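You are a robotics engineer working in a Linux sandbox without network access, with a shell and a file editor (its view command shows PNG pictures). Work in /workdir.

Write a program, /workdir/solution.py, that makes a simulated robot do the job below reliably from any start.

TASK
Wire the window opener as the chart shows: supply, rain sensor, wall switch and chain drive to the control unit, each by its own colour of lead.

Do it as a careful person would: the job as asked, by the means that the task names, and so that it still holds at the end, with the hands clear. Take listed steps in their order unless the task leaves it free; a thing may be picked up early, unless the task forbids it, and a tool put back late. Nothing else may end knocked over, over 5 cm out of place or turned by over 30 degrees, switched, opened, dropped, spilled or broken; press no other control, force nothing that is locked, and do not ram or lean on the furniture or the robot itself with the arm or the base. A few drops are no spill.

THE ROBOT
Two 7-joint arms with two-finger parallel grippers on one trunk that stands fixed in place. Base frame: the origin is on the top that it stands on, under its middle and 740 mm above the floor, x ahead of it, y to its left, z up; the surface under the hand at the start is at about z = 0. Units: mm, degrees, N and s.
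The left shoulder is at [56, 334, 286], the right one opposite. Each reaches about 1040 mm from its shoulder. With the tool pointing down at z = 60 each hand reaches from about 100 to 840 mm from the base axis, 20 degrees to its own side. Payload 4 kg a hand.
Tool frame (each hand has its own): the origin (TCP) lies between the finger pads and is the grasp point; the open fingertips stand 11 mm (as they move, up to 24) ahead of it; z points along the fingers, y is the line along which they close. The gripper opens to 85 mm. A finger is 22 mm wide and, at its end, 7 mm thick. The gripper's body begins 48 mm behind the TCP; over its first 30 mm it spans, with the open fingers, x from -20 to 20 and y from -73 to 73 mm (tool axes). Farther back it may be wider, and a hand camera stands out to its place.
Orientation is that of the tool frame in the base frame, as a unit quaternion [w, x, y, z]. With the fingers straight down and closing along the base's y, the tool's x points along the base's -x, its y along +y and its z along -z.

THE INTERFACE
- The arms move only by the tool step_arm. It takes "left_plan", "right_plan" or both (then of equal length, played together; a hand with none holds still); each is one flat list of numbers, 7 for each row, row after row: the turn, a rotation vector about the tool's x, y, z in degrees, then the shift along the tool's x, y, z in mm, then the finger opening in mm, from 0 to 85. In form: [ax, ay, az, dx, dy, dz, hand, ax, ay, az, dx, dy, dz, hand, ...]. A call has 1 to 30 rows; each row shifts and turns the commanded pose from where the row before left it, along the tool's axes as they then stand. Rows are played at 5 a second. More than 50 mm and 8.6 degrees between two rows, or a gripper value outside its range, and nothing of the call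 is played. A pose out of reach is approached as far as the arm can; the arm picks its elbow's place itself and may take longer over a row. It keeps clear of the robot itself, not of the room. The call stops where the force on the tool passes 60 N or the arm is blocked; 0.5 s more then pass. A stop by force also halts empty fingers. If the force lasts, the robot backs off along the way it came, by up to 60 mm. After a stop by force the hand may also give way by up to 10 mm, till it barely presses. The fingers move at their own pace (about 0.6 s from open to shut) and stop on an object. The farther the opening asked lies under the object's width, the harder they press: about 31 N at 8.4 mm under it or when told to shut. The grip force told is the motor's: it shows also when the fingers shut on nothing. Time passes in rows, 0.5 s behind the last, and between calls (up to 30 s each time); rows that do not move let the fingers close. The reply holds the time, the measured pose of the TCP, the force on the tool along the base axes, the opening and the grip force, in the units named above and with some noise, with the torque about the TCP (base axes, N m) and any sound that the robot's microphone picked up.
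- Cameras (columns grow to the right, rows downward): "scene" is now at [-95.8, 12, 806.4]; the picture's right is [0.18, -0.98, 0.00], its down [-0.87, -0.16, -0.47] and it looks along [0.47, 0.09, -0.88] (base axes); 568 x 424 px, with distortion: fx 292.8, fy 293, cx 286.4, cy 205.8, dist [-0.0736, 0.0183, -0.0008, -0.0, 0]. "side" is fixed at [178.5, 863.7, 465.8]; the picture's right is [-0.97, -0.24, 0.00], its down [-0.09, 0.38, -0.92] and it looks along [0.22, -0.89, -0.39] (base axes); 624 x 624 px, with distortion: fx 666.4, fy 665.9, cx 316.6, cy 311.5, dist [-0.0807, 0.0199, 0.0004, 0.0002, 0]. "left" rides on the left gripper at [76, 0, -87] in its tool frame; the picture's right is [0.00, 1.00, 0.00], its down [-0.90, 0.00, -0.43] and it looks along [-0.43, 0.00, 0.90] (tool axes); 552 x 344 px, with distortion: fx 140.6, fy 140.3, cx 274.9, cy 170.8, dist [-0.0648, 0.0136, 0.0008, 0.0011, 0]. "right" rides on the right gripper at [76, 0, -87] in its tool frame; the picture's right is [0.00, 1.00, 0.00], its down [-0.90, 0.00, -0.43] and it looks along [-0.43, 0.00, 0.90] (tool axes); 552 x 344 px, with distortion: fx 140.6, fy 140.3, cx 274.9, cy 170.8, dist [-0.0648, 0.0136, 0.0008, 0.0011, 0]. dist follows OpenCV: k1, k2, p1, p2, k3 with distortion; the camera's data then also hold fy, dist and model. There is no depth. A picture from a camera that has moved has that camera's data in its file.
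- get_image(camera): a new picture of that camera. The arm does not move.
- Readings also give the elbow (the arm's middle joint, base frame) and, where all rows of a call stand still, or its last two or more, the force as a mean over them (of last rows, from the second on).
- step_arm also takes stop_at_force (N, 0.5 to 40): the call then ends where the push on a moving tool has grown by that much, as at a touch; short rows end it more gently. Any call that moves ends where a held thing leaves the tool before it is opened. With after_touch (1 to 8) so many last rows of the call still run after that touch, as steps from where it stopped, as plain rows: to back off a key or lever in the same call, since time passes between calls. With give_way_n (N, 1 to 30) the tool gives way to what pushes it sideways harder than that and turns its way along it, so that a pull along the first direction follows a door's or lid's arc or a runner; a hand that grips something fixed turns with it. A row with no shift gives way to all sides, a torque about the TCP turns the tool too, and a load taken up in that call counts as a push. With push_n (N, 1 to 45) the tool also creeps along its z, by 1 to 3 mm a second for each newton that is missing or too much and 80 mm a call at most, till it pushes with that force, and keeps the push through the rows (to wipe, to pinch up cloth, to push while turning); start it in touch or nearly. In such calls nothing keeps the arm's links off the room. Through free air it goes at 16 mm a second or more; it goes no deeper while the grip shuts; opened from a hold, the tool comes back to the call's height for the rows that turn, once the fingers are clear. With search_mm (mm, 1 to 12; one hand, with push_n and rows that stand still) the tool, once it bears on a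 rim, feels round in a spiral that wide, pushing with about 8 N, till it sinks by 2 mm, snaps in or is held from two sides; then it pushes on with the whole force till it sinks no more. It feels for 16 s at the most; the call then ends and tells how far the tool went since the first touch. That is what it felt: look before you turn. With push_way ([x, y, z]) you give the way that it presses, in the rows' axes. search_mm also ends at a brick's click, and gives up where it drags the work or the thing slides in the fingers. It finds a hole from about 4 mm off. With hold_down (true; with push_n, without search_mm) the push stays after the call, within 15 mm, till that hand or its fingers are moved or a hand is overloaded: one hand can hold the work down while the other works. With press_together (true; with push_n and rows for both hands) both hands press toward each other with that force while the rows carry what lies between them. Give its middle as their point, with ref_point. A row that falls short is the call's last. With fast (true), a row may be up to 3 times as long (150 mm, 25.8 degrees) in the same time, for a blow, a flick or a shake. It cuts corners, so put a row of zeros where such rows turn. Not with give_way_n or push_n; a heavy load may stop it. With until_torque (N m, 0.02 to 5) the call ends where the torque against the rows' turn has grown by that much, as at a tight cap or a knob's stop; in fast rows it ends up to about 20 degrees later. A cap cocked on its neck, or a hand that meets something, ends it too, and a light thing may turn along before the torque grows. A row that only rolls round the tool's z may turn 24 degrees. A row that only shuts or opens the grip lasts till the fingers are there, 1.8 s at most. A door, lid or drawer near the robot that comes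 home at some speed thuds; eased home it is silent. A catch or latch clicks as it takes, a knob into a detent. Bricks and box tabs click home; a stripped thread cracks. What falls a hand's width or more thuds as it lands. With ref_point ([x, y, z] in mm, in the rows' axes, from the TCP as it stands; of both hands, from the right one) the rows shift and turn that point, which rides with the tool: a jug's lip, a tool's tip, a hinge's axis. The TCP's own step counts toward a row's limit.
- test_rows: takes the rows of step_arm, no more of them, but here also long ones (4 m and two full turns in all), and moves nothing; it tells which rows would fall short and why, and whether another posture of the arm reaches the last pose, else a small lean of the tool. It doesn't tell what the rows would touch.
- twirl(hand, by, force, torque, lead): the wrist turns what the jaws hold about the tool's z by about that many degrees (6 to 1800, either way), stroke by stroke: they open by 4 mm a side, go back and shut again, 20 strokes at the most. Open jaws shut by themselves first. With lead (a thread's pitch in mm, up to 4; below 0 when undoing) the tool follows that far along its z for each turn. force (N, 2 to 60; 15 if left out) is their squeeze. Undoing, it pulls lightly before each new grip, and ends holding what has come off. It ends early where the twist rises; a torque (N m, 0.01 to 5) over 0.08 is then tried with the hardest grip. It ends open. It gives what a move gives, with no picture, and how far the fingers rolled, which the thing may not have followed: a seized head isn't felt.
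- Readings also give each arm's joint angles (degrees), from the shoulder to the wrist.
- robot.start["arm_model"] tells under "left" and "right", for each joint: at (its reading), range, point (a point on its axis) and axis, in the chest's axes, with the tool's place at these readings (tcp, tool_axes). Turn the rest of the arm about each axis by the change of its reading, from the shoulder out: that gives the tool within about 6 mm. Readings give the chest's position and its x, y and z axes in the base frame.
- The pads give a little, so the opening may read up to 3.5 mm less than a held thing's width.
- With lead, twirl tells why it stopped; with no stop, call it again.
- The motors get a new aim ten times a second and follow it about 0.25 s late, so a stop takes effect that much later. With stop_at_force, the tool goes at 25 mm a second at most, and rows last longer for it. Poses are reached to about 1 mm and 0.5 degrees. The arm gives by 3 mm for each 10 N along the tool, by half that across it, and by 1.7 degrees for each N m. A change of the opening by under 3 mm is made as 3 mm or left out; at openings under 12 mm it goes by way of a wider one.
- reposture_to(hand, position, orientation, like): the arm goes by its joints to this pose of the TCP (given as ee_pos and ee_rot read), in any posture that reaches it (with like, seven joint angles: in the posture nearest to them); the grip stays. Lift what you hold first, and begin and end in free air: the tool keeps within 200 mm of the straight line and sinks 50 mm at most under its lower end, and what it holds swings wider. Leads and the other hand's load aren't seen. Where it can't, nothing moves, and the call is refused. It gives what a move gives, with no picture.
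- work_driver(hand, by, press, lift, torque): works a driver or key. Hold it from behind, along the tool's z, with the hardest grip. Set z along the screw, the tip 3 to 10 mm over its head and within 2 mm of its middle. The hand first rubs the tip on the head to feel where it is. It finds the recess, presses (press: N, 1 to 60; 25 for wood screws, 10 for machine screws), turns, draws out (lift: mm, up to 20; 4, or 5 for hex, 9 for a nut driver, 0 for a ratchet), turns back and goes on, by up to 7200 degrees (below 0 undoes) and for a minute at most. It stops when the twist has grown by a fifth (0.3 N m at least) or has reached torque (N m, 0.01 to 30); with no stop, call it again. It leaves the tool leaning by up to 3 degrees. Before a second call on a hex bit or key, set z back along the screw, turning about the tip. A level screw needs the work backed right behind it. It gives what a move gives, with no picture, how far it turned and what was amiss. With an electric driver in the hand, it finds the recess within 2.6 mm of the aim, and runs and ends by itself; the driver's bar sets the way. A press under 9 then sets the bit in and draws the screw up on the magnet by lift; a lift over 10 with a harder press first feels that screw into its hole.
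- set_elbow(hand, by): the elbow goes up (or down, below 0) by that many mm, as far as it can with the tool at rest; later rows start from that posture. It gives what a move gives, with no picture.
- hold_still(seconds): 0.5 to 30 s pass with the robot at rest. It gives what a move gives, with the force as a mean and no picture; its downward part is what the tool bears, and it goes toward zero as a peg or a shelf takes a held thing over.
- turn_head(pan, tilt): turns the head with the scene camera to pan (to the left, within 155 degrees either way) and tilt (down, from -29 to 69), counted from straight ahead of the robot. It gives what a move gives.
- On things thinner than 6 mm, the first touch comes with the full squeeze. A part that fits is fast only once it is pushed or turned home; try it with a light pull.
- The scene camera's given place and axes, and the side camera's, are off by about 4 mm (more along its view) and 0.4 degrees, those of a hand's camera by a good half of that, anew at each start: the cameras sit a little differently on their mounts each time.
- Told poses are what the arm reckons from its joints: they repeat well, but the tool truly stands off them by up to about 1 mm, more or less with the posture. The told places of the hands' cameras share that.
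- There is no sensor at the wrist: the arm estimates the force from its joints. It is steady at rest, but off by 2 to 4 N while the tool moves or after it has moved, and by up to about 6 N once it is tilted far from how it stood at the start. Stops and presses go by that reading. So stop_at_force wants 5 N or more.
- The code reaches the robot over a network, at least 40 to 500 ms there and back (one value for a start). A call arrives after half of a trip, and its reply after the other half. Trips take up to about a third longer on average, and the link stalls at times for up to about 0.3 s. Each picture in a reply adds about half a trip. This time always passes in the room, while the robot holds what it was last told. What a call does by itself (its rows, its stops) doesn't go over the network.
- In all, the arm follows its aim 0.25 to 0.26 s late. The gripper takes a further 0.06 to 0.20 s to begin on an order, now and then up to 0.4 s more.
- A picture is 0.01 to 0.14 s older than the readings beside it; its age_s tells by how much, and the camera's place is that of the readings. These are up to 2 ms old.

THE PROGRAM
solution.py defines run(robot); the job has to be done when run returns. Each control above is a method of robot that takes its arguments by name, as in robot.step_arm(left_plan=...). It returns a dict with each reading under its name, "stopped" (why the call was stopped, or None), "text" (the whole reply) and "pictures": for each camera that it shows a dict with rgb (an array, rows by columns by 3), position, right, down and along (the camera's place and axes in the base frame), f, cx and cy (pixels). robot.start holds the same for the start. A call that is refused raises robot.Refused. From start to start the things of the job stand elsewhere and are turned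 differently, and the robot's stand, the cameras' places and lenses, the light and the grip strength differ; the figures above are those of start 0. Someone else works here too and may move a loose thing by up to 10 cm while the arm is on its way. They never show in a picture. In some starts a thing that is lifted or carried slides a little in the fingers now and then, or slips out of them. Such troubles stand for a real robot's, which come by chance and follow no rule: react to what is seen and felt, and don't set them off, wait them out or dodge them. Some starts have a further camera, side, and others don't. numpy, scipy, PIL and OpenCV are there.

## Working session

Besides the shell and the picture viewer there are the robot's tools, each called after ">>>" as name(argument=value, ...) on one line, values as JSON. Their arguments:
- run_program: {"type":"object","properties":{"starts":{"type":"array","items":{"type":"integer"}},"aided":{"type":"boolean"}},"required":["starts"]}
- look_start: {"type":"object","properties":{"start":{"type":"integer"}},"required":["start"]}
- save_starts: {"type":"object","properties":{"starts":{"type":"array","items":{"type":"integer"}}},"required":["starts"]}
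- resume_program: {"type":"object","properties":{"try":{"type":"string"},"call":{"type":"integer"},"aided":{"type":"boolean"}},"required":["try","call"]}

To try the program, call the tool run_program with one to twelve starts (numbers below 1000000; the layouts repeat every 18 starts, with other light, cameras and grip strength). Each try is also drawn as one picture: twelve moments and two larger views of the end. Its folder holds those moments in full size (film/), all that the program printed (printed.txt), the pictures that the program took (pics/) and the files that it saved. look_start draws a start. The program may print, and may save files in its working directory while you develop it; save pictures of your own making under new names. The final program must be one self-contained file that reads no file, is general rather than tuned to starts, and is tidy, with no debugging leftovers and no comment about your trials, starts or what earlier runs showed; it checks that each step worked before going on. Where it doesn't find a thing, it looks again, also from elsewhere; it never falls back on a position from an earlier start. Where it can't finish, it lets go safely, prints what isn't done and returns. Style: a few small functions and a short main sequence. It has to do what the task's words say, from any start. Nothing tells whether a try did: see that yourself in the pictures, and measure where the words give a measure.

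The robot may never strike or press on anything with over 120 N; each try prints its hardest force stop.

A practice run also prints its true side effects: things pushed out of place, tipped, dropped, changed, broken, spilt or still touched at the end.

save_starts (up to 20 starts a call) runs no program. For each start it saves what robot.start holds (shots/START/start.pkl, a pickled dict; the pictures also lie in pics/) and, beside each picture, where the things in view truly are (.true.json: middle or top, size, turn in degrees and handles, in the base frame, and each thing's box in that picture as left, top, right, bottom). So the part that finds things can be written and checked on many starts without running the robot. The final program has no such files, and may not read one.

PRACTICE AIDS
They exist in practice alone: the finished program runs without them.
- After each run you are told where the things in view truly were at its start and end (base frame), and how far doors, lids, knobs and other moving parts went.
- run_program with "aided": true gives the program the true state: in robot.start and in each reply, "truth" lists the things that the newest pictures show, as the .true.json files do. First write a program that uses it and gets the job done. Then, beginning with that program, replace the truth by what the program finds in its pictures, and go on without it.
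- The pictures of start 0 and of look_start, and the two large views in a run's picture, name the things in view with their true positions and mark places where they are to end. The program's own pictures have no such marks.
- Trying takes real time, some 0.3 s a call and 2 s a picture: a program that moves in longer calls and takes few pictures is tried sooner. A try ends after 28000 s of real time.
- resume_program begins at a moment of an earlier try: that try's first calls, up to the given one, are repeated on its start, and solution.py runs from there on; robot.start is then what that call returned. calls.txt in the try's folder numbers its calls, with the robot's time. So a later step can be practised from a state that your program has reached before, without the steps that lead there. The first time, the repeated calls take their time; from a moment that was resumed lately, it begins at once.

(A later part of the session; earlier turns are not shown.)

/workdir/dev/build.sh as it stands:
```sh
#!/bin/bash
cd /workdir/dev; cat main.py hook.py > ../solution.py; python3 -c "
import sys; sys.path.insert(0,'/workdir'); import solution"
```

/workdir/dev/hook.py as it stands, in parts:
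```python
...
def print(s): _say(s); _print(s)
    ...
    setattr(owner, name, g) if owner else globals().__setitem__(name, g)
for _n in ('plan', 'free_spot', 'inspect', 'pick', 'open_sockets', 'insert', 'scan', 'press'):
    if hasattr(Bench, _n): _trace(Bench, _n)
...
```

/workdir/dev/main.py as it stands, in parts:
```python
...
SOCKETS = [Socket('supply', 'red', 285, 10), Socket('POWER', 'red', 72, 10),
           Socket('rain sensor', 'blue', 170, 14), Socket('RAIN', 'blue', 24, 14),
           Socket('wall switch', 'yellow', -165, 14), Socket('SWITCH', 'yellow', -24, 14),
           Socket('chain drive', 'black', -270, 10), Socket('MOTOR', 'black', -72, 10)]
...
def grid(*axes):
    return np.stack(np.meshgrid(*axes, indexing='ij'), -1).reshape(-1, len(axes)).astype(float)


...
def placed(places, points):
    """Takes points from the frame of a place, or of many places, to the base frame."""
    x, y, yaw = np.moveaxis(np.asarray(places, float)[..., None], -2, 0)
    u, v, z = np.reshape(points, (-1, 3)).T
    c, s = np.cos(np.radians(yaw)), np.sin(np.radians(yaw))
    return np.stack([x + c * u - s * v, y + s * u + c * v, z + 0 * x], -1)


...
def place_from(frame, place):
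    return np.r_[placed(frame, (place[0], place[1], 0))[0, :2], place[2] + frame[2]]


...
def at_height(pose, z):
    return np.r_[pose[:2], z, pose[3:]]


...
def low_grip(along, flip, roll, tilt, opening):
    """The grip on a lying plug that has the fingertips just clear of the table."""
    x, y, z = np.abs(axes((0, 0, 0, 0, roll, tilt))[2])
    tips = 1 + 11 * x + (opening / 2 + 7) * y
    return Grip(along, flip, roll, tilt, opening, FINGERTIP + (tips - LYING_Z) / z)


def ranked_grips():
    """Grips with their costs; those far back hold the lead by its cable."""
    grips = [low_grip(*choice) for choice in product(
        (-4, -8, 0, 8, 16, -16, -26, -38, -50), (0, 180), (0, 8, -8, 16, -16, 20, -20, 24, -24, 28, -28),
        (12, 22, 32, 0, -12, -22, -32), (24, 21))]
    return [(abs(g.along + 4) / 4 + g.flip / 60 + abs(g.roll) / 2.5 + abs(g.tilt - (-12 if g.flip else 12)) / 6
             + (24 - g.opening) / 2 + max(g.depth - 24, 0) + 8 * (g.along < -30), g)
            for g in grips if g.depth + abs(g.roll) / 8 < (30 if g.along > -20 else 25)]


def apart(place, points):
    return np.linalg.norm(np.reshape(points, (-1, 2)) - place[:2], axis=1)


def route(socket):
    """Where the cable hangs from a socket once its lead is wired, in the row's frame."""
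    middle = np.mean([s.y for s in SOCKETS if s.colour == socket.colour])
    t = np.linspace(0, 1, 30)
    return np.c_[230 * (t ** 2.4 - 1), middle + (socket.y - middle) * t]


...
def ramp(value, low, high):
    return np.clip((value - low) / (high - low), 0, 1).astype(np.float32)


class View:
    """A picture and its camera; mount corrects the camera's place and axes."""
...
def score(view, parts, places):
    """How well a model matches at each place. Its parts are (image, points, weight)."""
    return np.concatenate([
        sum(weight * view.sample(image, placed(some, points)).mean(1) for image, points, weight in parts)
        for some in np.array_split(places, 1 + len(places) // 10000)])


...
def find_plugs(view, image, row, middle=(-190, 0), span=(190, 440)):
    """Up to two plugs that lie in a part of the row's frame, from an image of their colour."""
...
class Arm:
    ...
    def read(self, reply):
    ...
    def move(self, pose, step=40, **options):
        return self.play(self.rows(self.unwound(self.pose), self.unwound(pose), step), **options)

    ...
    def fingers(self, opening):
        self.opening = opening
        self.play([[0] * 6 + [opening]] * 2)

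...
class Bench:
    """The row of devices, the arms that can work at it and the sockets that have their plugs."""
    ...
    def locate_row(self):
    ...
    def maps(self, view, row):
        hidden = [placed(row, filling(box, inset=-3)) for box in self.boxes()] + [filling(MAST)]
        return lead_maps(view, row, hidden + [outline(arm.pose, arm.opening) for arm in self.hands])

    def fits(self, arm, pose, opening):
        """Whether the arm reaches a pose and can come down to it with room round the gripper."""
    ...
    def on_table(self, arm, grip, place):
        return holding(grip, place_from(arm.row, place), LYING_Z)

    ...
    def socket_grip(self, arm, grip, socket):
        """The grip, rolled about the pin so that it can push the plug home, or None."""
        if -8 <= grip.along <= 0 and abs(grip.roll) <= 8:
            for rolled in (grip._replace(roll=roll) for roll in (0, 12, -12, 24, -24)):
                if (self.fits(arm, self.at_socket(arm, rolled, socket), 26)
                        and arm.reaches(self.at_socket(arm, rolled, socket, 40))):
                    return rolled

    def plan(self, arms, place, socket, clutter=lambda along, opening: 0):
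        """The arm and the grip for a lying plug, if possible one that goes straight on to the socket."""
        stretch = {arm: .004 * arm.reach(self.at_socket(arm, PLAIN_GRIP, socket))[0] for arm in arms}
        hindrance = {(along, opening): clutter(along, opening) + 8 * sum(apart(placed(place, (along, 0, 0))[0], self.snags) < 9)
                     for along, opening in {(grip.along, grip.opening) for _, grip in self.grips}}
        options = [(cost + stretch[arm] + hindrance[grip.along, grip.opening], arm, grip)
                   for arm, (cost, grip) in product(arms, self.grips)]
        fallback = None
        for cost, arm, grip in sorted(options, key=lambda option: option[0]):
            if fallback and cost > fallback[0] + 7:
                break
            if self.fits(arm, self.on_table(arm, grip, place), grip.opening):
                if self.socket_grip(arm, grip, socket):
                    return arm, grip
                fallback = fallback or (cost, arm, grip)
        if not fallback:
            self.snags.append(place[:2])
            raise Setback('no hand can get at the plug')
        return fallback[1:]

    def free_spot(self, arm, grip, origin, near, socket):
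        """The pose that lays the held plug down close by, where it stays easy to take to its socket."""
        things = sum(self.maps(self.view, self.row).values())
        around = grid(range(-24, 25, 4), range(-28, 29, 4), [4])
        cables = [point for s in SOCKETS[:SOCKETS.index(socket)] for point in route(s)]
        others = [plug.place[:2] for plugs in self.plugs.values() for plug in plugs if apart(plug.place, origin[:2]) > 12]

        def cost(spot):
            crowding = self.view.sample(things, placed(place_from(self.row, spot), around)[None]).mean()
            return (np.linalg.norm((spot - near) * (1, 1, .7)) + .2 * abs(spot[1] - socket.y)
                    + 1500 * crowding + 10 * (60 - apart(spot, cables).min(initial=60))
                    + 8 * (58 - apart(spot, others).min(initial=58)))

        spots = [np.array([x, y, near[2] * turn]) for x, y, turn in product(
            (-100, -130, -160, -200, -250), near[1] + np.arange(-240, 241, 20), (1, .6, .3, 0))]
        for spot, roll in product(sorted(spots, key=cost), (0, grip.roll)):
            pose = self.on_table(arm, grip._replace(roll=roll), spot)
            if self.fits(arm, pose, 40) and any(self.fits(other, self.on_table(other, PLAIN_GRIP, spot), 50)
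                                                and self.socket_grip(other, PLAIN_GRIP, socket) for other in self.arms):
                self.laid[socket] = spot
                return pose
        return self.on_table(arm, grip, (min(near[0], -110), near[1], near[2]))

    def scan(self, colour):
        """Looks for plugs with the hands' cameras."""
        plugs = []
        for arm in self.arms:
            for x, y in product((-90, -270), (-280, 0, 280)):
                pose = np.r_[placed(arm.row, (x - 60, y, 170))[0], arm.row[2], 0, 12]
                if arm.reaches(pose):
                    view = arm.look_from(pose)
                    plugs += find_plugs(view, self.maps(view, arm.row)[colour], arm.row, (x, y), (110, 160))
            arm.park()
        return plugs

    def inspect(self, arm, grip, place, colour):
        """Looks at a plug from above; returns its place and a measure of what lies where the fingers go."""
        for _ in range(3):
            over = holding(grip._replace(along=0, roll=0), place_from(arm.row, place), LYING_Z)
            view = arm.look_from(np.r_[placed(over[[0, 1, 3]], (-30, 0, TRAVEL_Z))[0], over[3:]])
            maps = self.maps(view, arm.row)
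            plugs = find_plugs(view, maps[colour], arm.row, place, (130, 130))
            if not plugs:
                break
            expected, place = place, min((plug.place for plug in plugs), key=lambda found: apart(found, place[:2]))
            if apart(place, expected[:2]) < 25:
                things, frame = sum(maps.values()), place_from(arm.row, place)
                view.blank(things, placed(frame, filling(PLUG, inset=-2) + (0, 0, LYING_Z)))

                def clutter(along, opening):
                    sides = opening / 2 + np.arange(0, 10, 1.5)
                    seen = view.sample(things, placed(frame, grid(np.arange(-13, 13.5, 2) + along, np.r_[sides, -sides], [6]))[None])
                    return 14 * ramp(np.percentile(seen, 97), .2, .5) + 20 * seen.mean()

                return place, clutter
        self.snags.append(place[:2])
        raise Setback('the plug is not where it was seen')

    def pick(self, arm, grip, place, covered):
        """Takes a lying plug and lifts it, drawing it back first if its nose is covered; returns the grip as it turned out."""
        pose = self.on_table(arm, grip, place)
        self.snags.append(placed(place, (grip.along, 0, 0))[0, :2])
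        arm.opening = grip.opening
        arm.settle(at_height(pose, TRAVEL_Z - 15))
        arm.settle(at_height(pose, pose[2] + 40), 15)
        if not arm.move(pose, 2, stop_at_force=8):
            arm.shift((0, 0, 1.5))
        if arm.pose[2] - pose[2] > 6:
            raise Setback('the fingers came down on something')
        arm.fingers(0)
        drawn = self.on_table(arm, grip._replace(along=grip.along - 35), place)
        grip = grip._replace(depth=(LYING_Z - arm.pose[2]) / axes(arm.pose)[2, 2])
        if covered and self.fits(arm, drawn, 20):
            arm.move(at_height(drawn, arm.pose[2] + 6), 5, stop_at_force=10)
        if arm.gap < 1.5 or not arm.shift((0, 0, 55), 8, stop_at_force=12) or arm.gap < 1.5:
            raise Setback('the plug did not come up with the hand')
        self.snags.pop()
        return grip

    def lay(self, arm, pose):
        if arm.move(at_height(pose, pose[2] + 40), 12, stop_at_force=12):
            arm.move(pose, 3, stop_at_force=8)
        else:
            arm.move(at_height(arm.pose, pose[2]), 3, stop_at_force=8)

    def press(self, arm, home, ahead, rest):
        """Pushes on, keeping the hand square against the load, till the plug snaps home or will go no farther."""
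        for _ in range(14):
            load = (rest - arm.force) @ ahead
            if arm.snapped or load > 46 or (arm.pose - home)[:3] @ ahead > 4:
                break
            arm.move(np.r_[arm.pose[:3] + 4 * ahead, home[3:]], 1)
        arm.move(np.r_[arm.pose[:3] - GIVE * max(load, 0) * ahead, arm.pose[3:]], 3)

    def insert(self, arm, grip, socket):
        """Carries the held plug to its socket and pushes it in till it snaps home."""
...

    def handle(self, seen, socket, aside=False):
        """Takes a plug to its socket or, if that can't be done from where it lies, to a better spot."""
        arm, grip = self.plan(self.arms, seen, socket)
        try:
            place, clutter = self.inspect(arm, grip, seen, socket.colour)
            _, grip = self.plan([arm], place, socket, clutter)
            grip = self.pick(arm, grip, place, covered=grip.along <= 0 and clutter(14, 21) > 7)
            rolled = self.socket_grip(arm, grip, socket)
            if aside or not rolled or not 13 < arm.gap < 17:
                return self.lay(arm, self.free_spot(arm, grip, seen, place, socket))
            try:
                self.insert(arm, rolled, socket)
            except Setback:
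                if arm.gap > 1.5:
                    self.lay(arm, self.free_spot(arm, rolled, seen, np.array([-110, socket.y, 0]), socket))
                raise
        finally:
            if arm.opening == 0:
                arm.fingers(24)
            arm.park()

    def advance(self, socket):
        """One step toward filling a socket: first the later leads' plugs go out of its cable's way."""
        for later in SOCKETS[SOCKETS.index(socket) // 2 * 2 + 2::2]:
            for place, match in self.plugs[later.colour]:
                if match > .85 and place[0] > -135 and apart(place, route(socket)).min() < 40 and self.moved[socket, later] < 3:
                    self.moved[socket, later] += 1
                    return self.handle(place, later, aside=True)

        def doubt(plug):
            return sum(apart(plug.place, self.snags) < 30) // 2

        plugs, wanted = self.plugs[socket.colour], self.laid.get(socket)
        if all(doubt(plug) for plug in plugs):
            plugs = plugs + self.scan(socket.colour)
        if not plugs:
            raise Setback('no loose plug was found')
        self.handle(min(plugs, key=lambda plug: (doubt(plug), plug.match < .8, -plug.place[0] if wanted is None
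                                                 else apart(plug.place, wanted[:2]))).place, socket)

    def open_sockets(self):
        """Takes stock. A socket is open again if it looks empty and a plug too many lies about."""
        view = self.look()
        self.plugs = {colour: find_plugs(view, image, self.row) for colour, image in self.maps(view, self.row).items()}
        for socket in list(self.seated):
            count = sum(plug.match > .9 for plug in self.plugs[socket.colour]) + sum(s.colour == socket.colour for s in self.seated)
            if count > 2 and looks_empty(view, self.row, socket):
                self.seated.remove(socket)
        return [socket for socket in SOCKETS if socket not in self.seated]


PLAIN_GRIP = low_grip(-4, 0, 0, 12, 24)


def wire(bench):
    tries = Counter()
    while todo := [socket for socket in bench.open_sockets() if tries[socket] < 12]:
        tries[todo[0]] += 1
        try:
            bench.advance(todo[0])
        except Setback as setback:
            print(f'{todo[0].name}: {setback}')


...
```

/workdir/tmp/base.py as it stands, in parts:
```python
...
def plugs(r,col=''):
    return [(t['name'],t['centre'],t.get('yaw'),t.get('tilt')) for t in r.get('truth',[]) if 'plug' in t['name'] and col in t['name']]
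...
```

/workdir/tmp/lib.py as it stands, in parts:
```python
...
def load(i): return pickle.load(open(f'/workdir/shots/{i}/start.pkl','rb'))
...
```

```bash
cd /workdir/dev; python3 sm.py '011_*'; cat sv.py; cat hv.py
```

```text
== 011_start0
     ([439.7 64.7 -0.1],[2.2 0.5 -0.9 -0.2 0.1 0. ],17)
     ([439.3 64.6 -0.1],[-0.3 -0.7 -4.2 0. -0.1 -0.1],18)
  53 supply l [-188    6 -119] -4,0,r0,t12,o24 in[ 5  0 19] mv1 g15.2/14.8 F16 snap press
  76 POWER  r [-214   90  -84] -4,180,r0,t-12,o24 in[-3  0 19] mv2 g14.8/14.8 F11 snap press
  97  <rain sensor: the plug is not where it was seen>
 102  <rain sensor: the plug is not where it was seen>
 107 rain s l [-80 166 -89] -4,0,r0,t12,o24 in[ 6  1 20] mv1 g14.8/14.8 F21 search snap press
 141 wall s r [-62  17 122] -4,0,r-8,t12,o24 in[ 8  0 23] mv1 g15.6/15.6 F2 lay
 157  SCAN <RAIN: the plug is not where it was seen>
 186  SCAN <RAIN: the plug is not where it was seen>
 215  SCAN <RAIN: the plug is not where it was seen>
 245  SCAN <RAIN: the plug is not where it was seen>
 274  SCAN <RAIN: the plug is not where it was seen>
 304  SCAN <RAIN: the plug is not where it was seen>
 333  SCAN <RAIN: the plug is not where it was seen>
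 363  SCAN <RAIN: the plug is not where it was seen>
 392  SCAN <RAIN: the plug is not where it was seen>
 422  SCAN <RAIN: the plug is not where it was seen>
 451  SCAN <RAIN: the plug is not where it was seen>
 481 wall s r [-131  -61  139] -4,0,r0,t12,o24 in[ 7  0 20] mv1 g15.2/14.8 F19 snap press
 506 SWITCH l [ -90 -116   64] -4,0,r0,t12,o24 in[ 5  0 21] mv1 g14.8/14.8 F16 snap press
 529 chain  r [-215 -109   99] -4,0,r0,t12,o24 in[ 6  1 22] mv9 g15.2/14.8 F38 drawn search snap press
 558 MOTOR  l [-264 -108   86] -4,180,r0,t-12,o24 in[-5  0 20] mv1 g14.8/15.2 F15 snap press
 581  <not done: the blue lead is not plugged into RAIN>
== 011_start1
     ([439.4 115.3 0.1],[1.4 1.5 1. -0. -0. -0.1],13)
     ([439.3 115.6 0. ],[0.7 1.1 0.7 -0.1 -0.1 -0. ],13)
  47 supply r [-204   36  -87] -4,180,r0,t-12,o24 in[-4  0 20] mv1 g15.3/15.3 F17 snap press
  71 POWER  r [-252   34  -86] -4,180,r0,t-12,o24 in[-4  0 20] mv1 g14.7/15.3 F19 snap press
  95 rain s l [-40   3 -87] -16,0,r16,t12,o24 in[18  2 28] mv1 g15.9/15.9 F3 lay
 114 rain s l [-148  -23  -79] -4,0,r0,t12,o24 in[ 6  0 20] mv1 g14.7/14.7 F12 snap press
 142 RAIN   r [-114   41  -44] -4,0,r0,t12,o24 in[ 6  0 21] mv1 g14.7/14.7 F31 snap press
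 168 wall s r [-89 -86  72] -4,0,r0,t12,o24 in[ 6  0 20] mv1 g14.7/14.7 F16 snap press
 191 SWITCH l [-135  -72   74] -4,0,r0,t12,o24 in[ 6 -1 21] mv1 g14.7/14.7 F11 snap
 210 chain  r [-160 -154   84] 0,0,r0,t12,o24 in[-1  0 20] mv1 g15.3/14.7 F12 snap press
 236 MOTOR  r [-202 -148   79] -4,0,r0,t12,o24 in[ 4  0 19] mv1 g15.3/15.3 F16 snap press
 264  
== 011_start14
     ([439.6 15.3 0.1],[-0.7 1.2 -3. -0.2 -0.2 -0.3],17)
     ([439.7 14.8 -0. ],[-1.2 1.5 -2.8 0.1 0. -0.1],16)
  53 supply r [-159  161  -77] -4,0,r0,t12,o24 in[ 3  0 19] mv1 g14.7/15.2 F19 snap press
  77 POWER  r [-206  151  -77] -4,180,r0,t-12,o24 in[-4 -1 21] mv2 g14.7/14.7 F24 snap press
 102 rain s r [-36 167 -76] -4,0,r16,t12,o24 in[ 3  1 26] mv1 g16.1/16.1 F2 lay
 118 rain s l [-132  169 -102] -4,0,r0,t12,o24 in[ 5  0 20] mv1 g15.2/14.7 F14 snap press
 144 RAIN   l [-80 137 -39] -4,0,r0,t12,o24 in[ 6 -1 20] mv1 g14.7/14.7 F20 snap press
 168 wall s l [ -32 -168   78] -50,0,r-8,t12,o24 g0.5/0.5 F1 <wall switch: the plug did not come up with the hand>
 184 wall s l [ -36 -202   81] -26,0,r-16,t0,o24 in[28  0 23] mv1 g8.7/8.7 F6 drawn lay
 204 wall s r [-102 -102   84] -4,0,r0,t12,o24 in[ 7  0 20] mv1 g14.7/14.7 F23 snap press
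 230 SWITCH r [ -70 -129   52] -4,0,r0,t12,o24 in[ 7  0 20] mv1 g15.2/15.2 F19 snap press
 257 chain  r [-166  -39   93] 0,0,r0,t12,o21 in[ 1  0 19] mv1 g15.2/14.7 F25 snap press
 282  <MOTOR: no hand can get at the plug>
 283  <MOTOR: no hand can get at the plug>
 284 MOTOR  r [-214  -47   81] -4,0,r0,t12,o24 in[ 6  0 20] mv1 g15.2/14.7 F20 snap press
 309  
== 011_start15
     ([439.7 63.8 -0.1],[1. 1.2 0.8 -0.1 -0.1 -0.3],16)
     ([439.4 64.9 0. ],[-0.3 1. -3.4 0.1 -0.1 -0.2],17)
  53 supply r [-225   65  -89] -4,180,r0,t-12,o24 in[-4  0 20] mv1 g14.8/15.1 F30 snap press
  80 rain s l [-94  83 -70] -4,0,r0,t12,o24 in[ 5  0 20] mv1 g14.8/14.8 F3 lay
  98 rain s l [-48 100 -70] -4,0,r0,t12,o24 in[ 5  0 20] mv2 g15.1/14.8 F4 lay thud
 115 POWER  r [-274   67  -90] -4,180,r0,t-12,o24 in[-4  0 21] mv1 g14.8/15.1 F19 snap press
 141 rain s l [-76  -2  76] -4,0,r0,t12,o24 <rain sensor: the fingers came down on something>
 153 rain s l [-76  -2  75] -38,0,r0,t12,o24 g0.0/0.0 F2 <rain sensor: the plug did not come up with the hand>
 168 rain s l [-96   4 117] -4,180,r0,t-12,o24 <rain sensor: the fingers came down on something>
 180 rain s l [-78   0  73] -50,0,r0,t12,o24 g0.0/0.0 F3 SCAN <rain sensor: the plug did not come up with the hand>
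 219 rain s l [-96   4 178] -50,0,r0,t0,o24 in[33  1 17] mv3 g3.6/3.6 F5 drawn lay
 239 rain s r [-72 196 175] -4,0,r0,t12,o24 drawn lay
 257 rain s r [-130  174  174] 16,0,r0,t12,o24 lay
 273 rain s r [-98 192 172] 16,0,r0,t12,o24 lay
 289 rain s r [-125  174 -179] 16,0,r0,t12,o24 lay
 305 rain s r [-100  193  178] -4,0,r0,t12,o24 lay
 321 rain s r [-98 154 175] -4,0,r0,t12,o24 in[ 7  0 22] mv1 g15.1/15.1 F20 drawn snap press
 351 chain  r [-114   30   99] -4,0,r0,t12,o24 in[ 4  0 20] mv1 g14.8/14.8 F2 drawn lay
 368 RAIN   l [-58   3 -49] -4,0,r0,t12,o24 in[ 5  0 20] mv1 g14.8/14.8 F16 snap press
 391 wall s r [ -37 -201   84] 0,0,r-8,t12,o24 in[ 3  0 23] mv1 g15.1/15.1 F19 snap press
 416 SWITCH l [ -48 -145   21] -16,0,r0,t12,o24 <SWITCH: the fingers came down on something>
 430 SWITCH l [ -48 -145   20] -26,0,r0,t12,o24 in[33 -1 28] mv1 g7.3/7.3 F3 lay
 446 SWITCH l [-94 -81  28] -4,0,r0,t12,o24 in[ 6  0 20] mv2 g14.8/14.8 F15 snap press
 473 chain  r [-249   10  109] -4,0,r0,t12,o24 in[ 3  0 20] mv1 g14.8/14.8 F16 snap press
 494 MOTOR  r [-210  -75   67] 16,0,r0,t12,o24 in[-22   2  15] mv0 g15.7/15.1 F3 lay
 511 MOTOR  r [-247  -24  104] -4,0,r0,t12,o24 in[ 6  0 20] mv1 g14.8/14.8 F16 snap press
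 535  
== 011_start9
     ([439.7 15.4 0.1],[-0.5 -0.1 1.5 -0. 0.1 0.1],16)
     ([439.6 15. -0. ],[2.4 1.3 0.2 -0. 0.1 -0.2],16)
  53 supply l [-186  -18 -118] -4,0,r0,t12,o24 in[ 4  0 20] mv1 g14.8/15.1 F15 snap press
  77 rain s l [-41  64 -84] -8,0,r16,t12,o24 in[11  0 27] mv1 g15.7/15.1 F2 lay
  95 POWER  l [-227    2 -122] -4,0,r0,t12,o24 in[ 3  0 20] mv1 g14.8/15.1 F14 snap press
 119 rain s l [-112  -11 -143] 16,0,r0,t12,o24 in[-18   0  12] mv1 g15.1/15.1 F2 lay
 135 rain s l [-156   14 -138] -4,0,r0,t12,o24 in[ 6  0 21] mv1 g14.8/14.8 F18 search snap press
 161 RAIN   l [-84  48 -92] -8,0,r0,t22,o24 in[ 7  0 24] mv1 g14.8/14.8 F19 snap press
 190 wall s r [ -57 -113   75] -4,0,r0,t12,o24 in[ 6  0 20] mv1 g15.1/14.8 F13 snap press
 212 SWITCH r [-103 -100   62] -4,0,r0,t12,o24 in[ 7  0 20] mv1 g14.8/14.8 F17 snap press
 237 chain  l [-201 -145   64] 16,0,r0,t12,o24 in[-17   0  16] mv0 g15.1/15.1 F2 lay
 253 chain  l [-126 -213   32] -4,0,r0,t12,o24 in[ 3  0 21] mv1 g15.1/14.8 F17 snap press
 275 MOTOR  l [-159 -168   63] -26,0,r0,t12,o24 in[24  0 24] mv1 g14.8/14.8 F3 drawn lay
 292 MOTOR  l [-225 -250  113] -4,180,r0,t-12,o24 in[-5  0 20] mv2 g15.1/14.8 F16 snap press
 315  
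"""sv.py run [first last]: the scene pictures of a run, rectified in the row's frame"""
import sys,glob; sys.path.insert(0,'/workdir/tmp'); sys.path.insert(0,'/workdir/dev')
from lib import *
import main as M
d=glob.glob('/workdir/runs/'+sys.argv[1])[0]
fs=sorted(glob.glob(d+'/pics/*scene.png'))[1:]
row=M.find_row(M.View(loadpic(fs[0])))
sel=[int(a) for a in sys.argv[2:]] or range(len(fs))
tiles=[]
for i in sel:
    o=M.placed(row,(20,360,7.5))[0]; a=M.placed((0,0,row[2]),(0,-1.5,0))[0]; b=M.placed((0,0,row[2]),(-1.5,0,0))[0]
    t=rect(loadpic(fs[i]),o,a,b,480,240); cv2.putText(t,str(i),(5,232),0,.6,(255,0,255),2); tiles.append(t)
while len(tiles)%3: tiles.append(tiles[0]*0)
print(len(fs))
cv2.imwrite('/workdir/tmp/c.png',np.vstack([np.hstack(tiles[k:k+3]) for k in range(0,len(tiles),3)])[...,::-1])
"""hv.py run:n:x,y ... : the n-th picture taken (by log order), rectified about x,y"""
import sys,glob,re,os; sys.path.insert(0,'/workdir/tmp')
from lib import *
tiles=[]
for spec in sys.argv[1:]:
    d,n,c=spec.split(':'); c=np.array([float(x) for x in c.split(',')]+[7.5])
    d=glob.glob(f'/workdir/runs/{d}')[0]
    log=open(d+'/log.txt' if os.path.exists(d+'/log.txt') else d+'/printed.txt').read().split('\n')
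    calls=[int(l.split()[0]) for l in log if re.match(r'\d+ t0 get_i',l)]
    fs=[f for f in sorted(glob.glob(d+'/pics/*.png')) if not os.path.basename(f).startswith('000')]
    f=fs[calls.index(int(n))]; print(f,len(fs),len(calls))
    tiles.append(rect(loadpic(f),c+[80,80,0],[0,-.4,0],[-.4,0,0],400,400))
while len(tiles)%4 and len(tiles)>4: tiles.append(tiles[0]*0)
cv2.imwrite('/workdir/tmp/c.png',np.vstack([np.hstack(tiles[k:k+4]) for k in range(0,len(tiles),4)])[...,::-1])
```

```bash
cd /workdir/dev; cp main.py main_v3.py; python3 - <<'E'
import re
s=open('main.py').read()
def rep(a,b):
    global s
    assert s.count(a)==1,(s.count(a),a)
    s=s.replace(a,b)
rep('''    """Grips with their costs; those far back hold the lead by its cable."""
    grips = [low_grip(*choice) for choice in product(
        (-4, -8, 0, 8, 16, -16, -26, -38, -50), (0, 180), (0, 8, -8, 16, -16, 20, -20, 24, -24, 28, -28),
        (12, 22, 32, 0, -12, -22, -32), (24, 21))]
    return [(abs(g.along + 4) / 4 + g.flip / 60 + abs(g.roll) / 2.5 + abs(g.tilt - (-12 if g.flip else 12)) / 6
             + (24 - g.opening) / 2 + max(g.depth - 24, 0) + 8 * (g.along < -30), g)
            for g in grips if g.depth + abs(g.roll) / 8 < (30 if g.along > -20 else 25)]
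''','''    """Grips with their costs: on the plug, on the cable behind it and, last, askew on either."""
    rolls, tilts = (0, 8, -8, 16, -16, 20, -20, 24, -24, 28, -28), (12, 22, 32, 0, -12, -22, -32)
    grips = [low_grip(*choice) for choice in (
        *product((-4, -8, 0, 8, 16, -16, -26), (0, 180), rolls, tilts, (24, 21)),
        *product((-38, -50), (0, 180), [0], (12, 0, -12), [24]),
        *product((0, -22, -38, -50), (45, -45, 135, -135), (0, 8, -8), tilts, [38]))]
    return [(abs(g.along + 4) / 4 + abs(g.flip) / 60 + abs(g.roll) / 2.5 + abs(g.tilt - (-12 if abs(g.flip) > 90 else 12)) / 6
             + abs(g.opening - 24) / 2 + max(g.depth - 24, 0) + 8 * (g.along < -30) + 8 * bool(g.flip % 180), g)
            for g in grips if g.depth + abs(g.roll) / 8 < (30 if g.along > -20 else 25 if g.along > -30 else 22)]
''')
rep("if -8 <= grip.along <= 0 and abs(grip.roll) <= 8:","if -8 <= grip.along <= 0 and abs(grip.roll) <= 8 and grip.opening < 30:")
rep("if fallback and cost > fallback[0] + 7:","if fallback and cost > fallback[0] + 7 + 4 * self.moved[socket]:")
a=s.index("    def free_spot("); b=s.index("    def scan(")
s=s[:a]+'''    def drawbacks(self, spots, socket, leaving):
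        """How badly each spot suits a plug that waits for its socket; the plugs that are leaving don't count."""
        things = sum(image * (.3 if colour == socket.colour else 1) for colour, image in self.maps(self.view, self.row).items())
        cables = [point for s in SOCKETS[:SOCKETS.index(socket)] for point in route(s)]
        others = [plug.place[:2] for plugs in self.plugs.values() for plug in plugs if apart(plug.place, leaving).min() > 12]
        crowding = score(self.view, [(things, grid(range(-24, 25, 4), range(-28, 29, 4), [4]), 1)],
                         np.array([place_from(self.row, spot) for spot in spots]))
        tails = placed(spots, grid([-40, -60, -80], [0], [0]))
        return (1500 * crowding + 1.5 * np.maximum(spots[:, 0] + 100, 0) + .2 * np.abs(spots[:, 1] - socket.y)
                + [10 * intrusion(spot, cables, 60) + 12 * intrusion(spot, others, 48) + 4 * sum(intrusion(p, others, 28) for p in tail)
                   for spot, tail in zip(spots, tails)])

    def handy(self, spot, socket):
        """Whether a plug lying there can be taken straight to its socket."""
        return -270 < spot[0] < -62 and any(self.fits(arm, self.on_table(arm, PLAIN_GRIP, spot), 36)
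                                            and self.socket_grip(arm, PLAIN_GRIP, socket) for arm in self.arms)

    def free_spot(self, arm, grip, origin, near, socket):
        """The pose that lays the held plug down near a place, where it stays easy to take to its socket."""
        spots = near + np.vstack([STEPS - (0, 0, near[2] * turn) for turn in (0, .4, .7, 1)])
        costs = np.linalg.norm((spots - near) * (1, 1, .7), axis=1) + self.drawbacks(spots, socket, origin[:2])
        for spot, roll in product(spots[np.argsort(costs)], (0, grip.roll)):
            pose = self.on_table(arm, grip._replace(roll=roll), spot)
            if self.handy(spot, socket) and self.fits(arm, pose, 40):
                self.laid[socket] = spot
                return pose
        return self.on_table(arm, grip, (min(near[0], -110), near[1], near[2]))

'''+s[b:]
rep('''def route(socket):''','''def intrusion(place, points, radius):
    return radius - apart(place, points).min(initial=radius)


def route(socket):''')
rep('''                things, frame = sum(maps.values()), place_from(arm.row, place)
''','''                maps['black'] = ramp(maps['black'], .6, .9)
                things, frame = sum(maps.values()), place_from(arm.row, place)
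''')
rep('''        self.snags.pop()
        return grip
''','''        self.snags.pop()
        return grip._replace(flip=180 * (abs(grip.flip) > 90))
''')
rep('''            arm.move(at_height(arm.pose, pose[2]), 3, stop_at_force=8)
''','''            arm.move(at_height(arm.pose, pose[2]), 3, stop_at_force=8)
        arm.fingers(38 if self.fits(arm, arm.pose, 38) else 24)
''')
rep('''            load = (rest - arm.force) @ ahead
            if arm.snapped or load > 46 or (arm.pose - home)[:3] @ ahead > 4:
                break
            arm.move(np.r_[arm.pose[:3] + 4 * ahead, home[3:]], 1)
''','''            load = (rest - arm.force) @ ahead
            if arm.snapped or load > 46 or (arm.pose - home)[:3] @ ahead > 4:
                break
            sideways = np.clip(.15 * (arm.force - rest + load * ahead), -1, 1)
            arm.move(np.r_[arm.pose[:3] + 4 * ahead + sideways, home[3:]], 1)
''')
rep('"""Pushes on, keeping the hand square against the load, till the plug snaps home or will go no farther."""','"""Pushes on, square and yielding sideways, till the plug snaps home or will go no farther."""')
rep('''    def handle(self, seen, socket, aside=False):
        """Takes a plug to its socket or, if that can't be done from where it lies, to a better spot."""''','''    def handle(self, seen, socket, aside=None):
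        """Takes a plug to its socket or, if asked to or if that can't be done from where it lies, to a better spot."""''')
rep('''            if aside or not rolled or not 13 < arm.gap < 17:
                return self.lay(arm, self.free_spot(arm, grip, seen, place, socket))
''','''            if aside is not None:
                return self.lay(arm, self.free_spot(arm, grip, seen, aside, socket))
            if not rolled or not 13 < arm.gap < 17:
                self.moved[socket] += 1
                return self.lay(arm, self.free_spot(arm, grip, seen, place, socket))
''')
a=s.index("    def advance("); b=s.index("        def doubt(")
s=s[:a]+'''    def make_room(self, places, socket):
        """Moves plugs of one lead aside, all by the same step so that the lead doesn't cross itself."""
        leaving = [place[:2] for place in places]
        costs = sum(np.linalg.norm(STEPS, axis=1) + self.drawbacks(place + STEPS, socket, leaving) for place in places)
        step = next((step for step in STEPS[np.argsort(costs)] if all(self.handy(place + step, socket) for place in places)), STEPS[0] * 0)
        for place in sorted(places, key=lambda place: -place @ step):
            self.handle(place, socket, aside=place + step)
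            self.open_sockets()
        self.laid.pop(socket, None)

    def advance(self, socket):
        """One step toward filling a socket: first the later leads' plugs go out of its cable's way."""
        for later in SOCKETS[SOCKETS.index(socket) // 2 * 2 + 2::2]:
            places = [place for place, _ in self.plugs[later.colour] if place[0] > -135 and intrusion(place, route(socket), 40)]
            if places and self.moved[socket, later] < 3:
                self.moved[socket, later] += 1
                return self.make_room(places, later)

'''+s[b:]
rep('''PLAIN_GRIP = low_grip(-4, 0, 0, 12, 24)
''','''PLAIN_GRIP = low_grip(-4, 0, 0, 12, 24)
STEPS = grid(range(-210, 121, 15), range(-240, 241, 15), [0])
''')
rep("if tries[socket] < 12]","if tries[socket] < 16]")
rep('''            expected, place = place, min((plug.place for plug in plugs), key=lambda found: apart(found, place[:2]))
''','''            expected, place = place, min(plugs, key=lambda plug: apart(plug.place, place[:2]) + 400 * max(1 - plug.match, 0)).place
''')
rep("sum(plug.match > .9 for","sum(plug.match > .8 for")
open('main.py','w').write(s)
E
cat > t9.py <<'E'
import sys,time; sys.path.insert(0,'/workdir/tmp'); sys.path.insert(0,'/workdir/dev')
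from lib import *
import main as M
np.set_printoptions(precision=0,suppress=True,linewidth=200)
class R:
    class Refused(Exception): pass
print(len(M.ranked_grips()))
for i in range(18):
    r=R(); r.start=load(i); b=M.Bench(r); b.locate_row(); b.view=M.View(r.start['pictures']['scene'])
    for a in b.arms: a.row=b.row
    P={c:M.find_plugs(b.view,im,b.row) for c,im in b.maps(b.view,b.row).items()}
    out=[]; b.plugs=P
    t0=time.time()
    b.open_sockets=lambda:0
    def handle(seen,s,aside=None):
        a,g=b.plan(b.arms,seen,s)
        if aside is not None: out.append(f"[{cur.name[:6]}] {s.colour}{seen}->{aside}")
        elif not b.socket_grip(a,g,s):
            b.free_spot(a,g,seen,seen,s); out.append(f"{s.name[:6]}{seen} {g[:5]} ->{b.laid.pop(s)}")
    b.handle=handle; b.scan=lambda c:[]
    for cur in M.SOCKETS:
        try: b.advance(cur)
        except M.Setback as e: out.append(f"{cur.name} {e}")
    print(i,f'{time.time()-t0:.1f}s',' | '.join(' '.join(o.split()) for o in out))
E
python3 t9.py
```

```text
1208
0 1.1s rain s[-34. 166. -91.] (-4, 0, 16, -12, 21) ->[-139. 181. -55.] | [RAIN] yellow[-65. 19. 122.]->[-125. -56. 122.]
1 1.9s rain s[-39. -0. -82.] (-4, 0, 16, 12, 24) ->[-129. 30. -25.] | RAIN[-39. -0. -82.] (-4, 0, 16, 12, 24) ->[-129. 30. -25.]
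2 0.3s [POWER] blue[-102. 104. -94.]->[-117. 164. -94.] | [POWER] blue[-55. 98. -93.]->[-70. 158. -93.]
3 1.6s wall s[ -48. -148. 103.] (-4, 0, -8, -12, 24) ->[-108. -103. 62.] | SWITCH[ -48. -148. 103.] (-4, 0, -8, -12, 24) ->[-108. -88. 62.]
4 0.2s [POWER] blue[ -82. 115. -125.]->[ -97. 190. -125.]
5 0.1s 
6 0.0s 
7 0.5s [POWER] blue[-128. 124. -115.]->[-143. 184. -115.] | [POWER] blue[ -84. 104. -114.]->[ -99. 164. -114.] | [RAIN] black[-129. 30. 66.]->[-249. 15. 66.] | [RAIN] black[-85. 11. 66.]->[-205. -4. 66.]
8 2.2s wall s[ -29. -181. 101.] (-4, 0, -24, 0, 24) ->[-119. -151. 101.] | SWITCH[ -29. -181. 101.] (-4, 0, -24, 0, 24) ->[-104. -76. 101.]
9 2.4s [POWER] blue[-38. 60. -80.]->[-113. -0. -80.] | rain s[-38. 60. -80.] (-4, 0, 16, 12, 24) ->[-113. -0. -80.] | RAIN[-38. 60. -80.] (-4, 0, 16, 12, 24) ->[-113. -0. -80.]
10 0.3s [POWER] blue[-101. 85. -96.]->[-146. 40. -96.] | [POWER] blue[-53. 76. -97.]->[-98. 31. -97.]
11 0.2s [POWER] blue[-64. 109. -51.]->[-79. 199. -51.] | [POWER] blue[-104. 75. -56.]->[-119. 165. -56.]
12 0.1s 
13 0.2s [POWER] blue[-104. 122. -68.]->[-119. 167. -68.]
14 3.6s rain s[-36. 167. -78.] (-26, 0, 0, 22, 24) ->[-66. 212. -78.] | RAIN[-36. 167. -78.] (-26, 0, 0, 22, 24) ->[-111. 32. -78.] | wall s[ -28. -166. 76.] (-4, 0, -20, 12, 24) ->[-103. -211. 76.] | SWITCH[ -28. -166. 76.] (-4, 0, -20, 12, 24) ->[-88. -91. 76.]
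15 0.3s [POWER] blue[-48. 98. -68.]->[-78. 188. -68.] | [POWER] blue[-94. 82. -68.]->[-124. 172. -68.]
16 0.3s [POWER] blue[-108. 126. -121.]->[-123. 186. -121.] | [POWER] blue[ -66. 102. -121.]->[ -81. 162. -121.]
17 0.0s 
```

```bash
cd /workdir/dev; python3 - <<'E'
s=open('main.py').read()
def rep(a,b):
    global s
    assert s.count(a)==1,(s.count(a),a)
    s=s.replace(a,b)
rep('''        self.laid.pop(socket, None)
''','')
rep('''            places = [place for place, _ in self.plugs[later.colour] if place[0] > -135 and intrusion(place, route(socket), 40)]
            if places and self.moved[socket, later] < 3:
''','''            places = [place for place, _ in self.plugs[later.colour] if place[0] > -135 and intrusion(place, route(socket), 52)]
            if any(intrusion(place, route(socket), 38) for place in places) and self.moved[socket, later] < 3:
''')
open('main.py','w').write(s)
E
python3 t9.py | cut -c1-200; sed -i "s/'scan', 'press')/'scan', 'press', 'make_room')/" hook.py; ./build.sh
```

```text
1208
0 1.3s rain s[-34. 166. -91.] (-4, 0, 16, -12, 21) ->[-139. 181. -55.] | [RAIN] yellow[-106. -8. 121.]->[-121. -68. 121.] | [RAIN] yellow[-65. 19. 122.]->[-80. -41. 122.]
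1 1.8s rain s[-39. -0. -82.] (-4, 0, 16, 12, 24) ->[-129. 30. -25.] | RAIN[-39. -0. -82.] (-4, 0, 16, 12, 24) ->[-129. 30. -25.]
2 0.3s [POWER] blue[-102. 104. -94.]->[-117. 164. -94.] | [POWER] blue[-55. 98. -93.]->[-70. 158. -93.]
3 1.7s wall s[ -48. -148. 103.] (-4, 0, -8, -12, 24) ->[-108. -103. 62.] | SWITCH[ -48. -148. 103.] (-4, 0, -8, -12, 24) ->[-108. -88. 62.]
4 0.3s [POWER] blue[-122. 143. -125.]->[-137. 188. -125.] | [POWER] blue[ -82. 115. -125.]->[ -97. 160. -125.]
5 0.1s 
6 0.0s 
7 0.5s [POWER] blue[-128. 124. -115.]->[-143. 184. -115.] | [POWER] blue[ -84. 104. -114.]->[ -99. 164. -114.] | [RAIN] black[-129. 30. 66.]->[-249. 15. 66.] | [RAIN] black[-85. 11. 66.]->[-205. -4. 6
8 2.2s wall s[ -29. -181. 101.] (-4, 0, -24, 0, 24) ->[-119. -151. 101.] | SWITCH[ -29. -181. 101.] (-4, 0, -24, 0, 24) ->[-104. -76. 101.]
9 2.5s [POWER] blue[-82. 38. -69.]->[-127. -22. -69.] | [POWER] blue[-38. 60. -80.]->[-83. -0. -80.] | rain s[-38. 60. -80.] (-4, 0, 16, 12, 24) ->[-113. -0. -80.] | RAIN[-38. 60. -80.] (-4, 0, 16, 12
10 0.3s [POWER] blue[-101. 85. -96.]->[-146. 40. -96.] | [POWER] blue[-53. 76. -97.]->[-98. 31. -97.]
11 0.2s [POWER] blue[-64. 109. -51.]->[-79. 199. -51.] | [POWER] blue[-104. 75. -56.]->[-119. 165. -56.]
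12 0.0s 
13 0.2s [POWER] blue[-104. 122. -68.]->[-119. 167. -68.]
14 3.5s rain s[-36. 167. -78.] (-26, 0, 0, 22, 24) ->[-66. 212. -78.] | RAIN[-36. 167. -78.] (-26, 0, 0, 22, 24) ->[-111. 32. -78.] | wall s[ -28. -166. 76.] (-4, 0, -20, 12, 24) ->[-103. -211. 76.] |
15 0.3s [POWER] blue[-48. 98. -68.]->[-78. 188. -68.] | [POWER] blue[-94. 82. -68.]->[-124. 172. -68.]
16 0.3s [POWER] blue[-108. 126. -121.]->[-123. 186. -121.] | [POWER] blue[ -66. 102. -121.]->[ -81. 162. -121.]
17 0.1s 
```

>>> run_program(starts=[0,15,9,4,11], aided=true)

```text
start 0: the program ran to its end; ended at 740 s after 371 calls; force stops 0; side effects: none; picture: runs/012_start0/film.png
truly, at the start (base frame, mm): red lead middle [286.0, 201.0, 3.0]; red plug middle [210.0, 95.0, 8.0], turned 67.0 degrees; red plug middle [251.0, 71.0, 8.0], turned 65.0 degrees; blue lead middle [382.0, 362.0, 3.0]; blue plug middle [359.0, 228.0, 8.0], turned -72.0 degrees; blue plug middle [407.0, 229.0, 8.0], turned -99.0 degrees; yellow lead middle [399.0, -51.0, 3.0]; yellow plug middle [334.0, 60.0, 8.0], turned -76.0 degrees; yellow plug middle [375.0, 85.0, 8.0], turned 30.0 degrees; black lead middle [187.0, -174.0, 3.0]; black plug middle [176.0, -41.0, 8.0], turned -116.0 degrees; black plug middle [223.0, -46.0, 8.0], turned -93.0 degrees
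truly, at the end (base frame, mm): red lead middle [307.0, 226.0, 19.0]; red plug middle [423.0, 137.0, 38.0], turned -160.0 degrees; red plug middle [425.0, 350.0, 38.0], turned 94.0 degrees; blue lead middle [303.0, 184.0, 17.0]; blue plug middle [427.0, 89.0, 38.0], turned -120.0 degrees; blue plug middle [427.0, 235.0, 38.0], turned 108.0 degrees; yellow lead middle [373.0, -100.0, 21.0]; yellow plug middle [427.0, 41.0, 38.0], turned -51.0 degrees; yellow plug middle [427.0, -100.0, 38.0], turned 85.0 degrees; black lead middle [375.0, -144.0, 33.0]; black plug middle [424.0, -205.0, 38.0], turned 52.0 degrees; black plug middle [424.0, -7.0, 39.0], turned -179.0 degrees
chain drive: the plug did not snap in

start 15: the program ran to its end; ended at 2986 s after 1334 calls; force stops 0; side effects: none; picture: runs/012_start15/film.png
truly, at the start (base frame, mm): red lead middle [188.0, 260.0, 3.0]; red plug middle [167.0, 129.0, 8.0], turned -92.0 degrees; red plug middle [215.0, 130.0, 8.0], turned -87.0 degrees; blue lead middle [321.0, 279.0, 3.0]; blue plug middle [346.0, 146.0, 8.0], turned -52.0 degrees; blue plug middle [391.0, 163.0, 8.0], turned -79.0 degrees; yellow lead middle [364.0, -263.0, 3.0]; yellow plug middle [355.0, -128.0, 8.0], turned -100.0 degrees; yellow plug middle [403.0, -133.0, 8.0], turned -92.0 degrees; black lead middle [304.0, -56.0, 3.0]; black plug middle [242.0, 56.0, 8.0], turned -79.0 degrees; black plug middle [284.0, 79.0, 8.0], turned 104.0 degrees
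truly, at the end (base frame, mm): red lead middle [305.0, 237.0, 18.0]; red plug middle [425.0, 137.0, 38.0], turned -167.0 degrees; red plug middle [425.0, 350.0, 38.0], turned -92.0 degrees; blue lead middle [304.0, 195.0, 12.0]; blue plug middle [415.0, 80.0, 10.0], turned 159.0 degrees; blue plug middle [427.0, 235.0, 38.0], turned -91.0 degrees; yellow lead middle [307.0, -102.0, 11.0]; yellow plug middle [425.0, -127.0, 8.0], turned 93.0 degrees; yellow plug middle [427.0, -100.0, 38.0], turned 56.0 degrees; black lead middle [303.0, -112.0, 25.0]; black plug middle [425.0, -7.0, 38.0], turned 53.0 degrees; black plug middle [425.0, -205.0, 38.0], turned -146.0 degrees
POWER: the plug is not where it was seen
rain sensor: the plug did not snap in
rain sensor: the hand did not get to its pose
rain sensor: the hand did not get to its pose
rain sensor: the fingers came down on something
rain sensor: the fingers came down on something
rain sensor: the fingers came down on something
rain sensor: the fingers came down on something
rain sensor: the hand did not get to its pose
rain sensor: the hand did not get to its pose
rain sensor: the hand did not get to its pose
rain sensor: the fingers came down on something
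rain sensor: the fingers came down on something
RAIN: the plug did not snap in
RAIN: the plug did not snap in
RAIN: the plug did not snap in
RAIN: the plug did not snap in
RAIN: the plug did not snap in
RAIN: the plug did not snap in
RAIN: the plug did not snap in
RAIN: the plug did not snap in
RAIN: the plug did not snap in
RAIN: the plug did not snap in
RAIN: the plug did not snap in
RAIN: the plug did not snap in
RAIN: the plug did not snap in
RAIN: the plug did not snap in
RAIN: the plug did not snap in
SWITCH: the plug is not where it was seen
SWITCH: the plug is not where it was seen
SWITCH: the plug is not where it was seen
SWITCH: the plug is not where it was seen
SWITCH: the plug is not where it was seen
SWITCH: the plug is not where it was seen
SWITCH: the plug is not where it was seen
SWITCH: the plug is not where it was seen
SWITCH: the plug is not where it was seen
SWITCH: the plug is not where it was seen
SWITCH: the plug is not where it was seen
SWITCH: the plug is not where it was seen
SWITCH: the plug is not where it was seen
SWITCH: the plug is not where it was seen
SWITCH: the plug is not where it was seen
SWITCH: the plug is not where it was seen
not done: the blue lead is not plugged into rain sensor
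not done: the blue lead is not plugged into RAIN
not done: the yellow lead is not plugged into SWITCH

start 9: the program ran to its end; ended at 895 s after 481 calls; force stops 0; side effects: none; picture: runs/012_start9/film.png
truly, at the start (base frame, mm): red lead middle [284.0, 124.0, 4.0]; red plug middle [207.0, 13.0, 8.0], turned 123.0 degrees; red plug middle [253.0, -3.0, 8.0], turned -130.0 degrees; blue lead middle [343.0, 191.0, 4.0]; blue plug middle [354.0, 52.0, 8.0], turned 42.0 degrees; blue plug middle [398.0, 74.0, 8.0], turned -29.0 degrees; yellow lead middle [324.0, -218.0, 3.0]; yellow plug middle [336.0, -83.0, 8.0], turned -106.0 degrees; yellow plug middle [383.0, -96.0, 8.0], turned -101.0 degrees; black lead middle [200.0, -258.0, 3.0]; black plug middle [238.0, -131.0, 8.0], turned -137.0 degrees; black plug middle [281.0, -153.0, 8.0], turned -114.0 degrees
truly, at the end (base frame, mm): red lead middle [341.0, 192.0, 22.0]; red plug middle [424.0, 86.0, 38.0], turned -132.0 degrees; red plug middle [425.0, 300.0, 38.0], turned -90.0 degrees; blue lead middle [316.0, 154.0, 22.0]; blue plug middle [427.0, 39.0, 38.0], turned 90.0 degrees; blue plug middle [427.0, 185.0, 38.0], turned 167.0 degrees; yellow lead middle [298.0, -79.0, 18.0]; yellow plug middle [427.0, -9.0, 38.0], turned 35.0 degrees; yellow plug middle [427.0, -150.0, 38.0], turned -49.0 degrees; black lead middle [304.0, -157.0, 17.0]; black plug middle [425.0, -57.0, 38.0], turned -40.0 degrees; black plug middle [425.0, -255.0, 38.0], turned -67.0 degrees
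rain sensor: the fingers came down on something
rain sensor: the fingers came down on something
rain sensor: the fingers came down on something
rain sensor: the fingers came down on something
RAIN: the plug is not where it was seen
chain drive: the fingers came down on something

start 4: the program ran to its end; ended at 685 s after 285 calls; force stops 0; side effects: none; picture: runs/012_start4/film.png
truly, at the start (base frame, mm): red lead middle [181.0, 90.0, 3.0]; red plug middle [210.0, -40.0, 8.0], turned 101.0 degrees; red plug middle [255.0, -21.0, 8.0], turned -65.0 degrees; blue lead middle [390.0, 214.0, 3.0]; blue plug middle [317.0, 107.0, 8.0], turned -109.0 degrees; blue plug middle [356.0, 80.0, 8.0], turned 168.0 degrees; yellow lead middle [320.0, -255.0, 3.0]; yellow plug middle [349.0, -123.0, 8.0], turned -110.0 degrees; yellow plug middle [392.0, -142.0, 8.0], turned -105.0 degrees; black lead middle [257.0, -245.0, 5.0]; black plug middle [175.0, -145.0, 8.0], turned -84.0 degrees; black plug middle [216.0, -115.0, 8.0], turned 46.0 degrees
truly, at the end (base frame, mm): red lead middle [308.0, 125.0, 18.0]; red plug middle [425.0, 37.0, 38.0], turned 172.0 degrees; red plug middle [425.0, 250.0, 38.0], turned 149.0 degrees; blue lead middle [303.0, 82.0, 16.0]; blue plug middle [427.0, -11.0, 38.0], turned 133.0 degrees; blue plug middle [427.0, 135.0, 38.0], turned -172.0 degrees; yellow lead middle [312.0, -163.0, 18.0]; yellow plug middle [427.0, -59.0, 38.0], turned 20.0 degrees; yellow plug middle [427.0, -200.0, 38.0], turned -88.0 degrees; black lead middle [325.0, -214.0, 19.0]; black plug middle [425.0, -107.0, 38.0], turned 127.0 degrees; black plug middle [424.0, -304.0, 39.0], turned -101.0 degrees

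start 11: the program ran to its end; ended at 760 s after 337 calls; force stops 0; side effects: none; picture: runs/012_start11/film.png
truly, at the start (base frame, mm): red lead middle [232.0, 215.0, 4.0]; red plug middle [172.0, 95.0, 8.0], turned -32.0 degrees; red plug middle [218.0, 84.0, 8.0], turned -83.0 degrees; blue lead middle [277.0, 216.0, 4.0]; blue plug middle [333.0, 90.0, 8.0], turned -138.0 degrees; blue plug middle [372.0, 124.0, 8.0], turned -154.0 degrees; yellow lead middle [380.0, -176.0, 3.0]; yellow plug middle [310.0, -63.0, 8.0], turned -62.0 degrees; yellow plug middle [353.0, -42.0, 8.0], turned -22.0 degrees; black lead middle [242.0, -120.0, 3.0]; black plug middle [161.0, -14.0, 8.0], turned 55.0 degrees; black plug middle [204.0, 7.0, 8.0], turned -77.0 degrees; tape roll middle [670.0, -520.0, 20.0], turned -90.0 degrees
truly, at the end (base frame, mm): red lead middle [306.0, 188.0, 18.0]; red plug middle [425.0, 87.0, 38.0], turned -134.0 degrees; red plug middle [425.0, 300.0, 38.0], turned -91.0 degrees; blue lead middle [310.0, 120.0, 19.0]; blue plug middle [427.0, 185.0, 38.0], turned 137.0 degrees; blue plug middle [427.0, 39.0, 38.0], turned 162.0 degrees; yellow lead middle [299.0, -88.0, 18.0]; yellow plug middle [427.0, -9.0, 38.0], turned 69.0 degrees; yellow plug middle [427.0, -150.0, 38.0], turned 54.0 degrees; black lead middle [304.0, -157.0, 18.0]; black plug middle [425.0, -57.0, 38.0], turned 48.0 degrees; black plug middle [425.0, -255.0, 38.0], turned 9.0 degrees
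```

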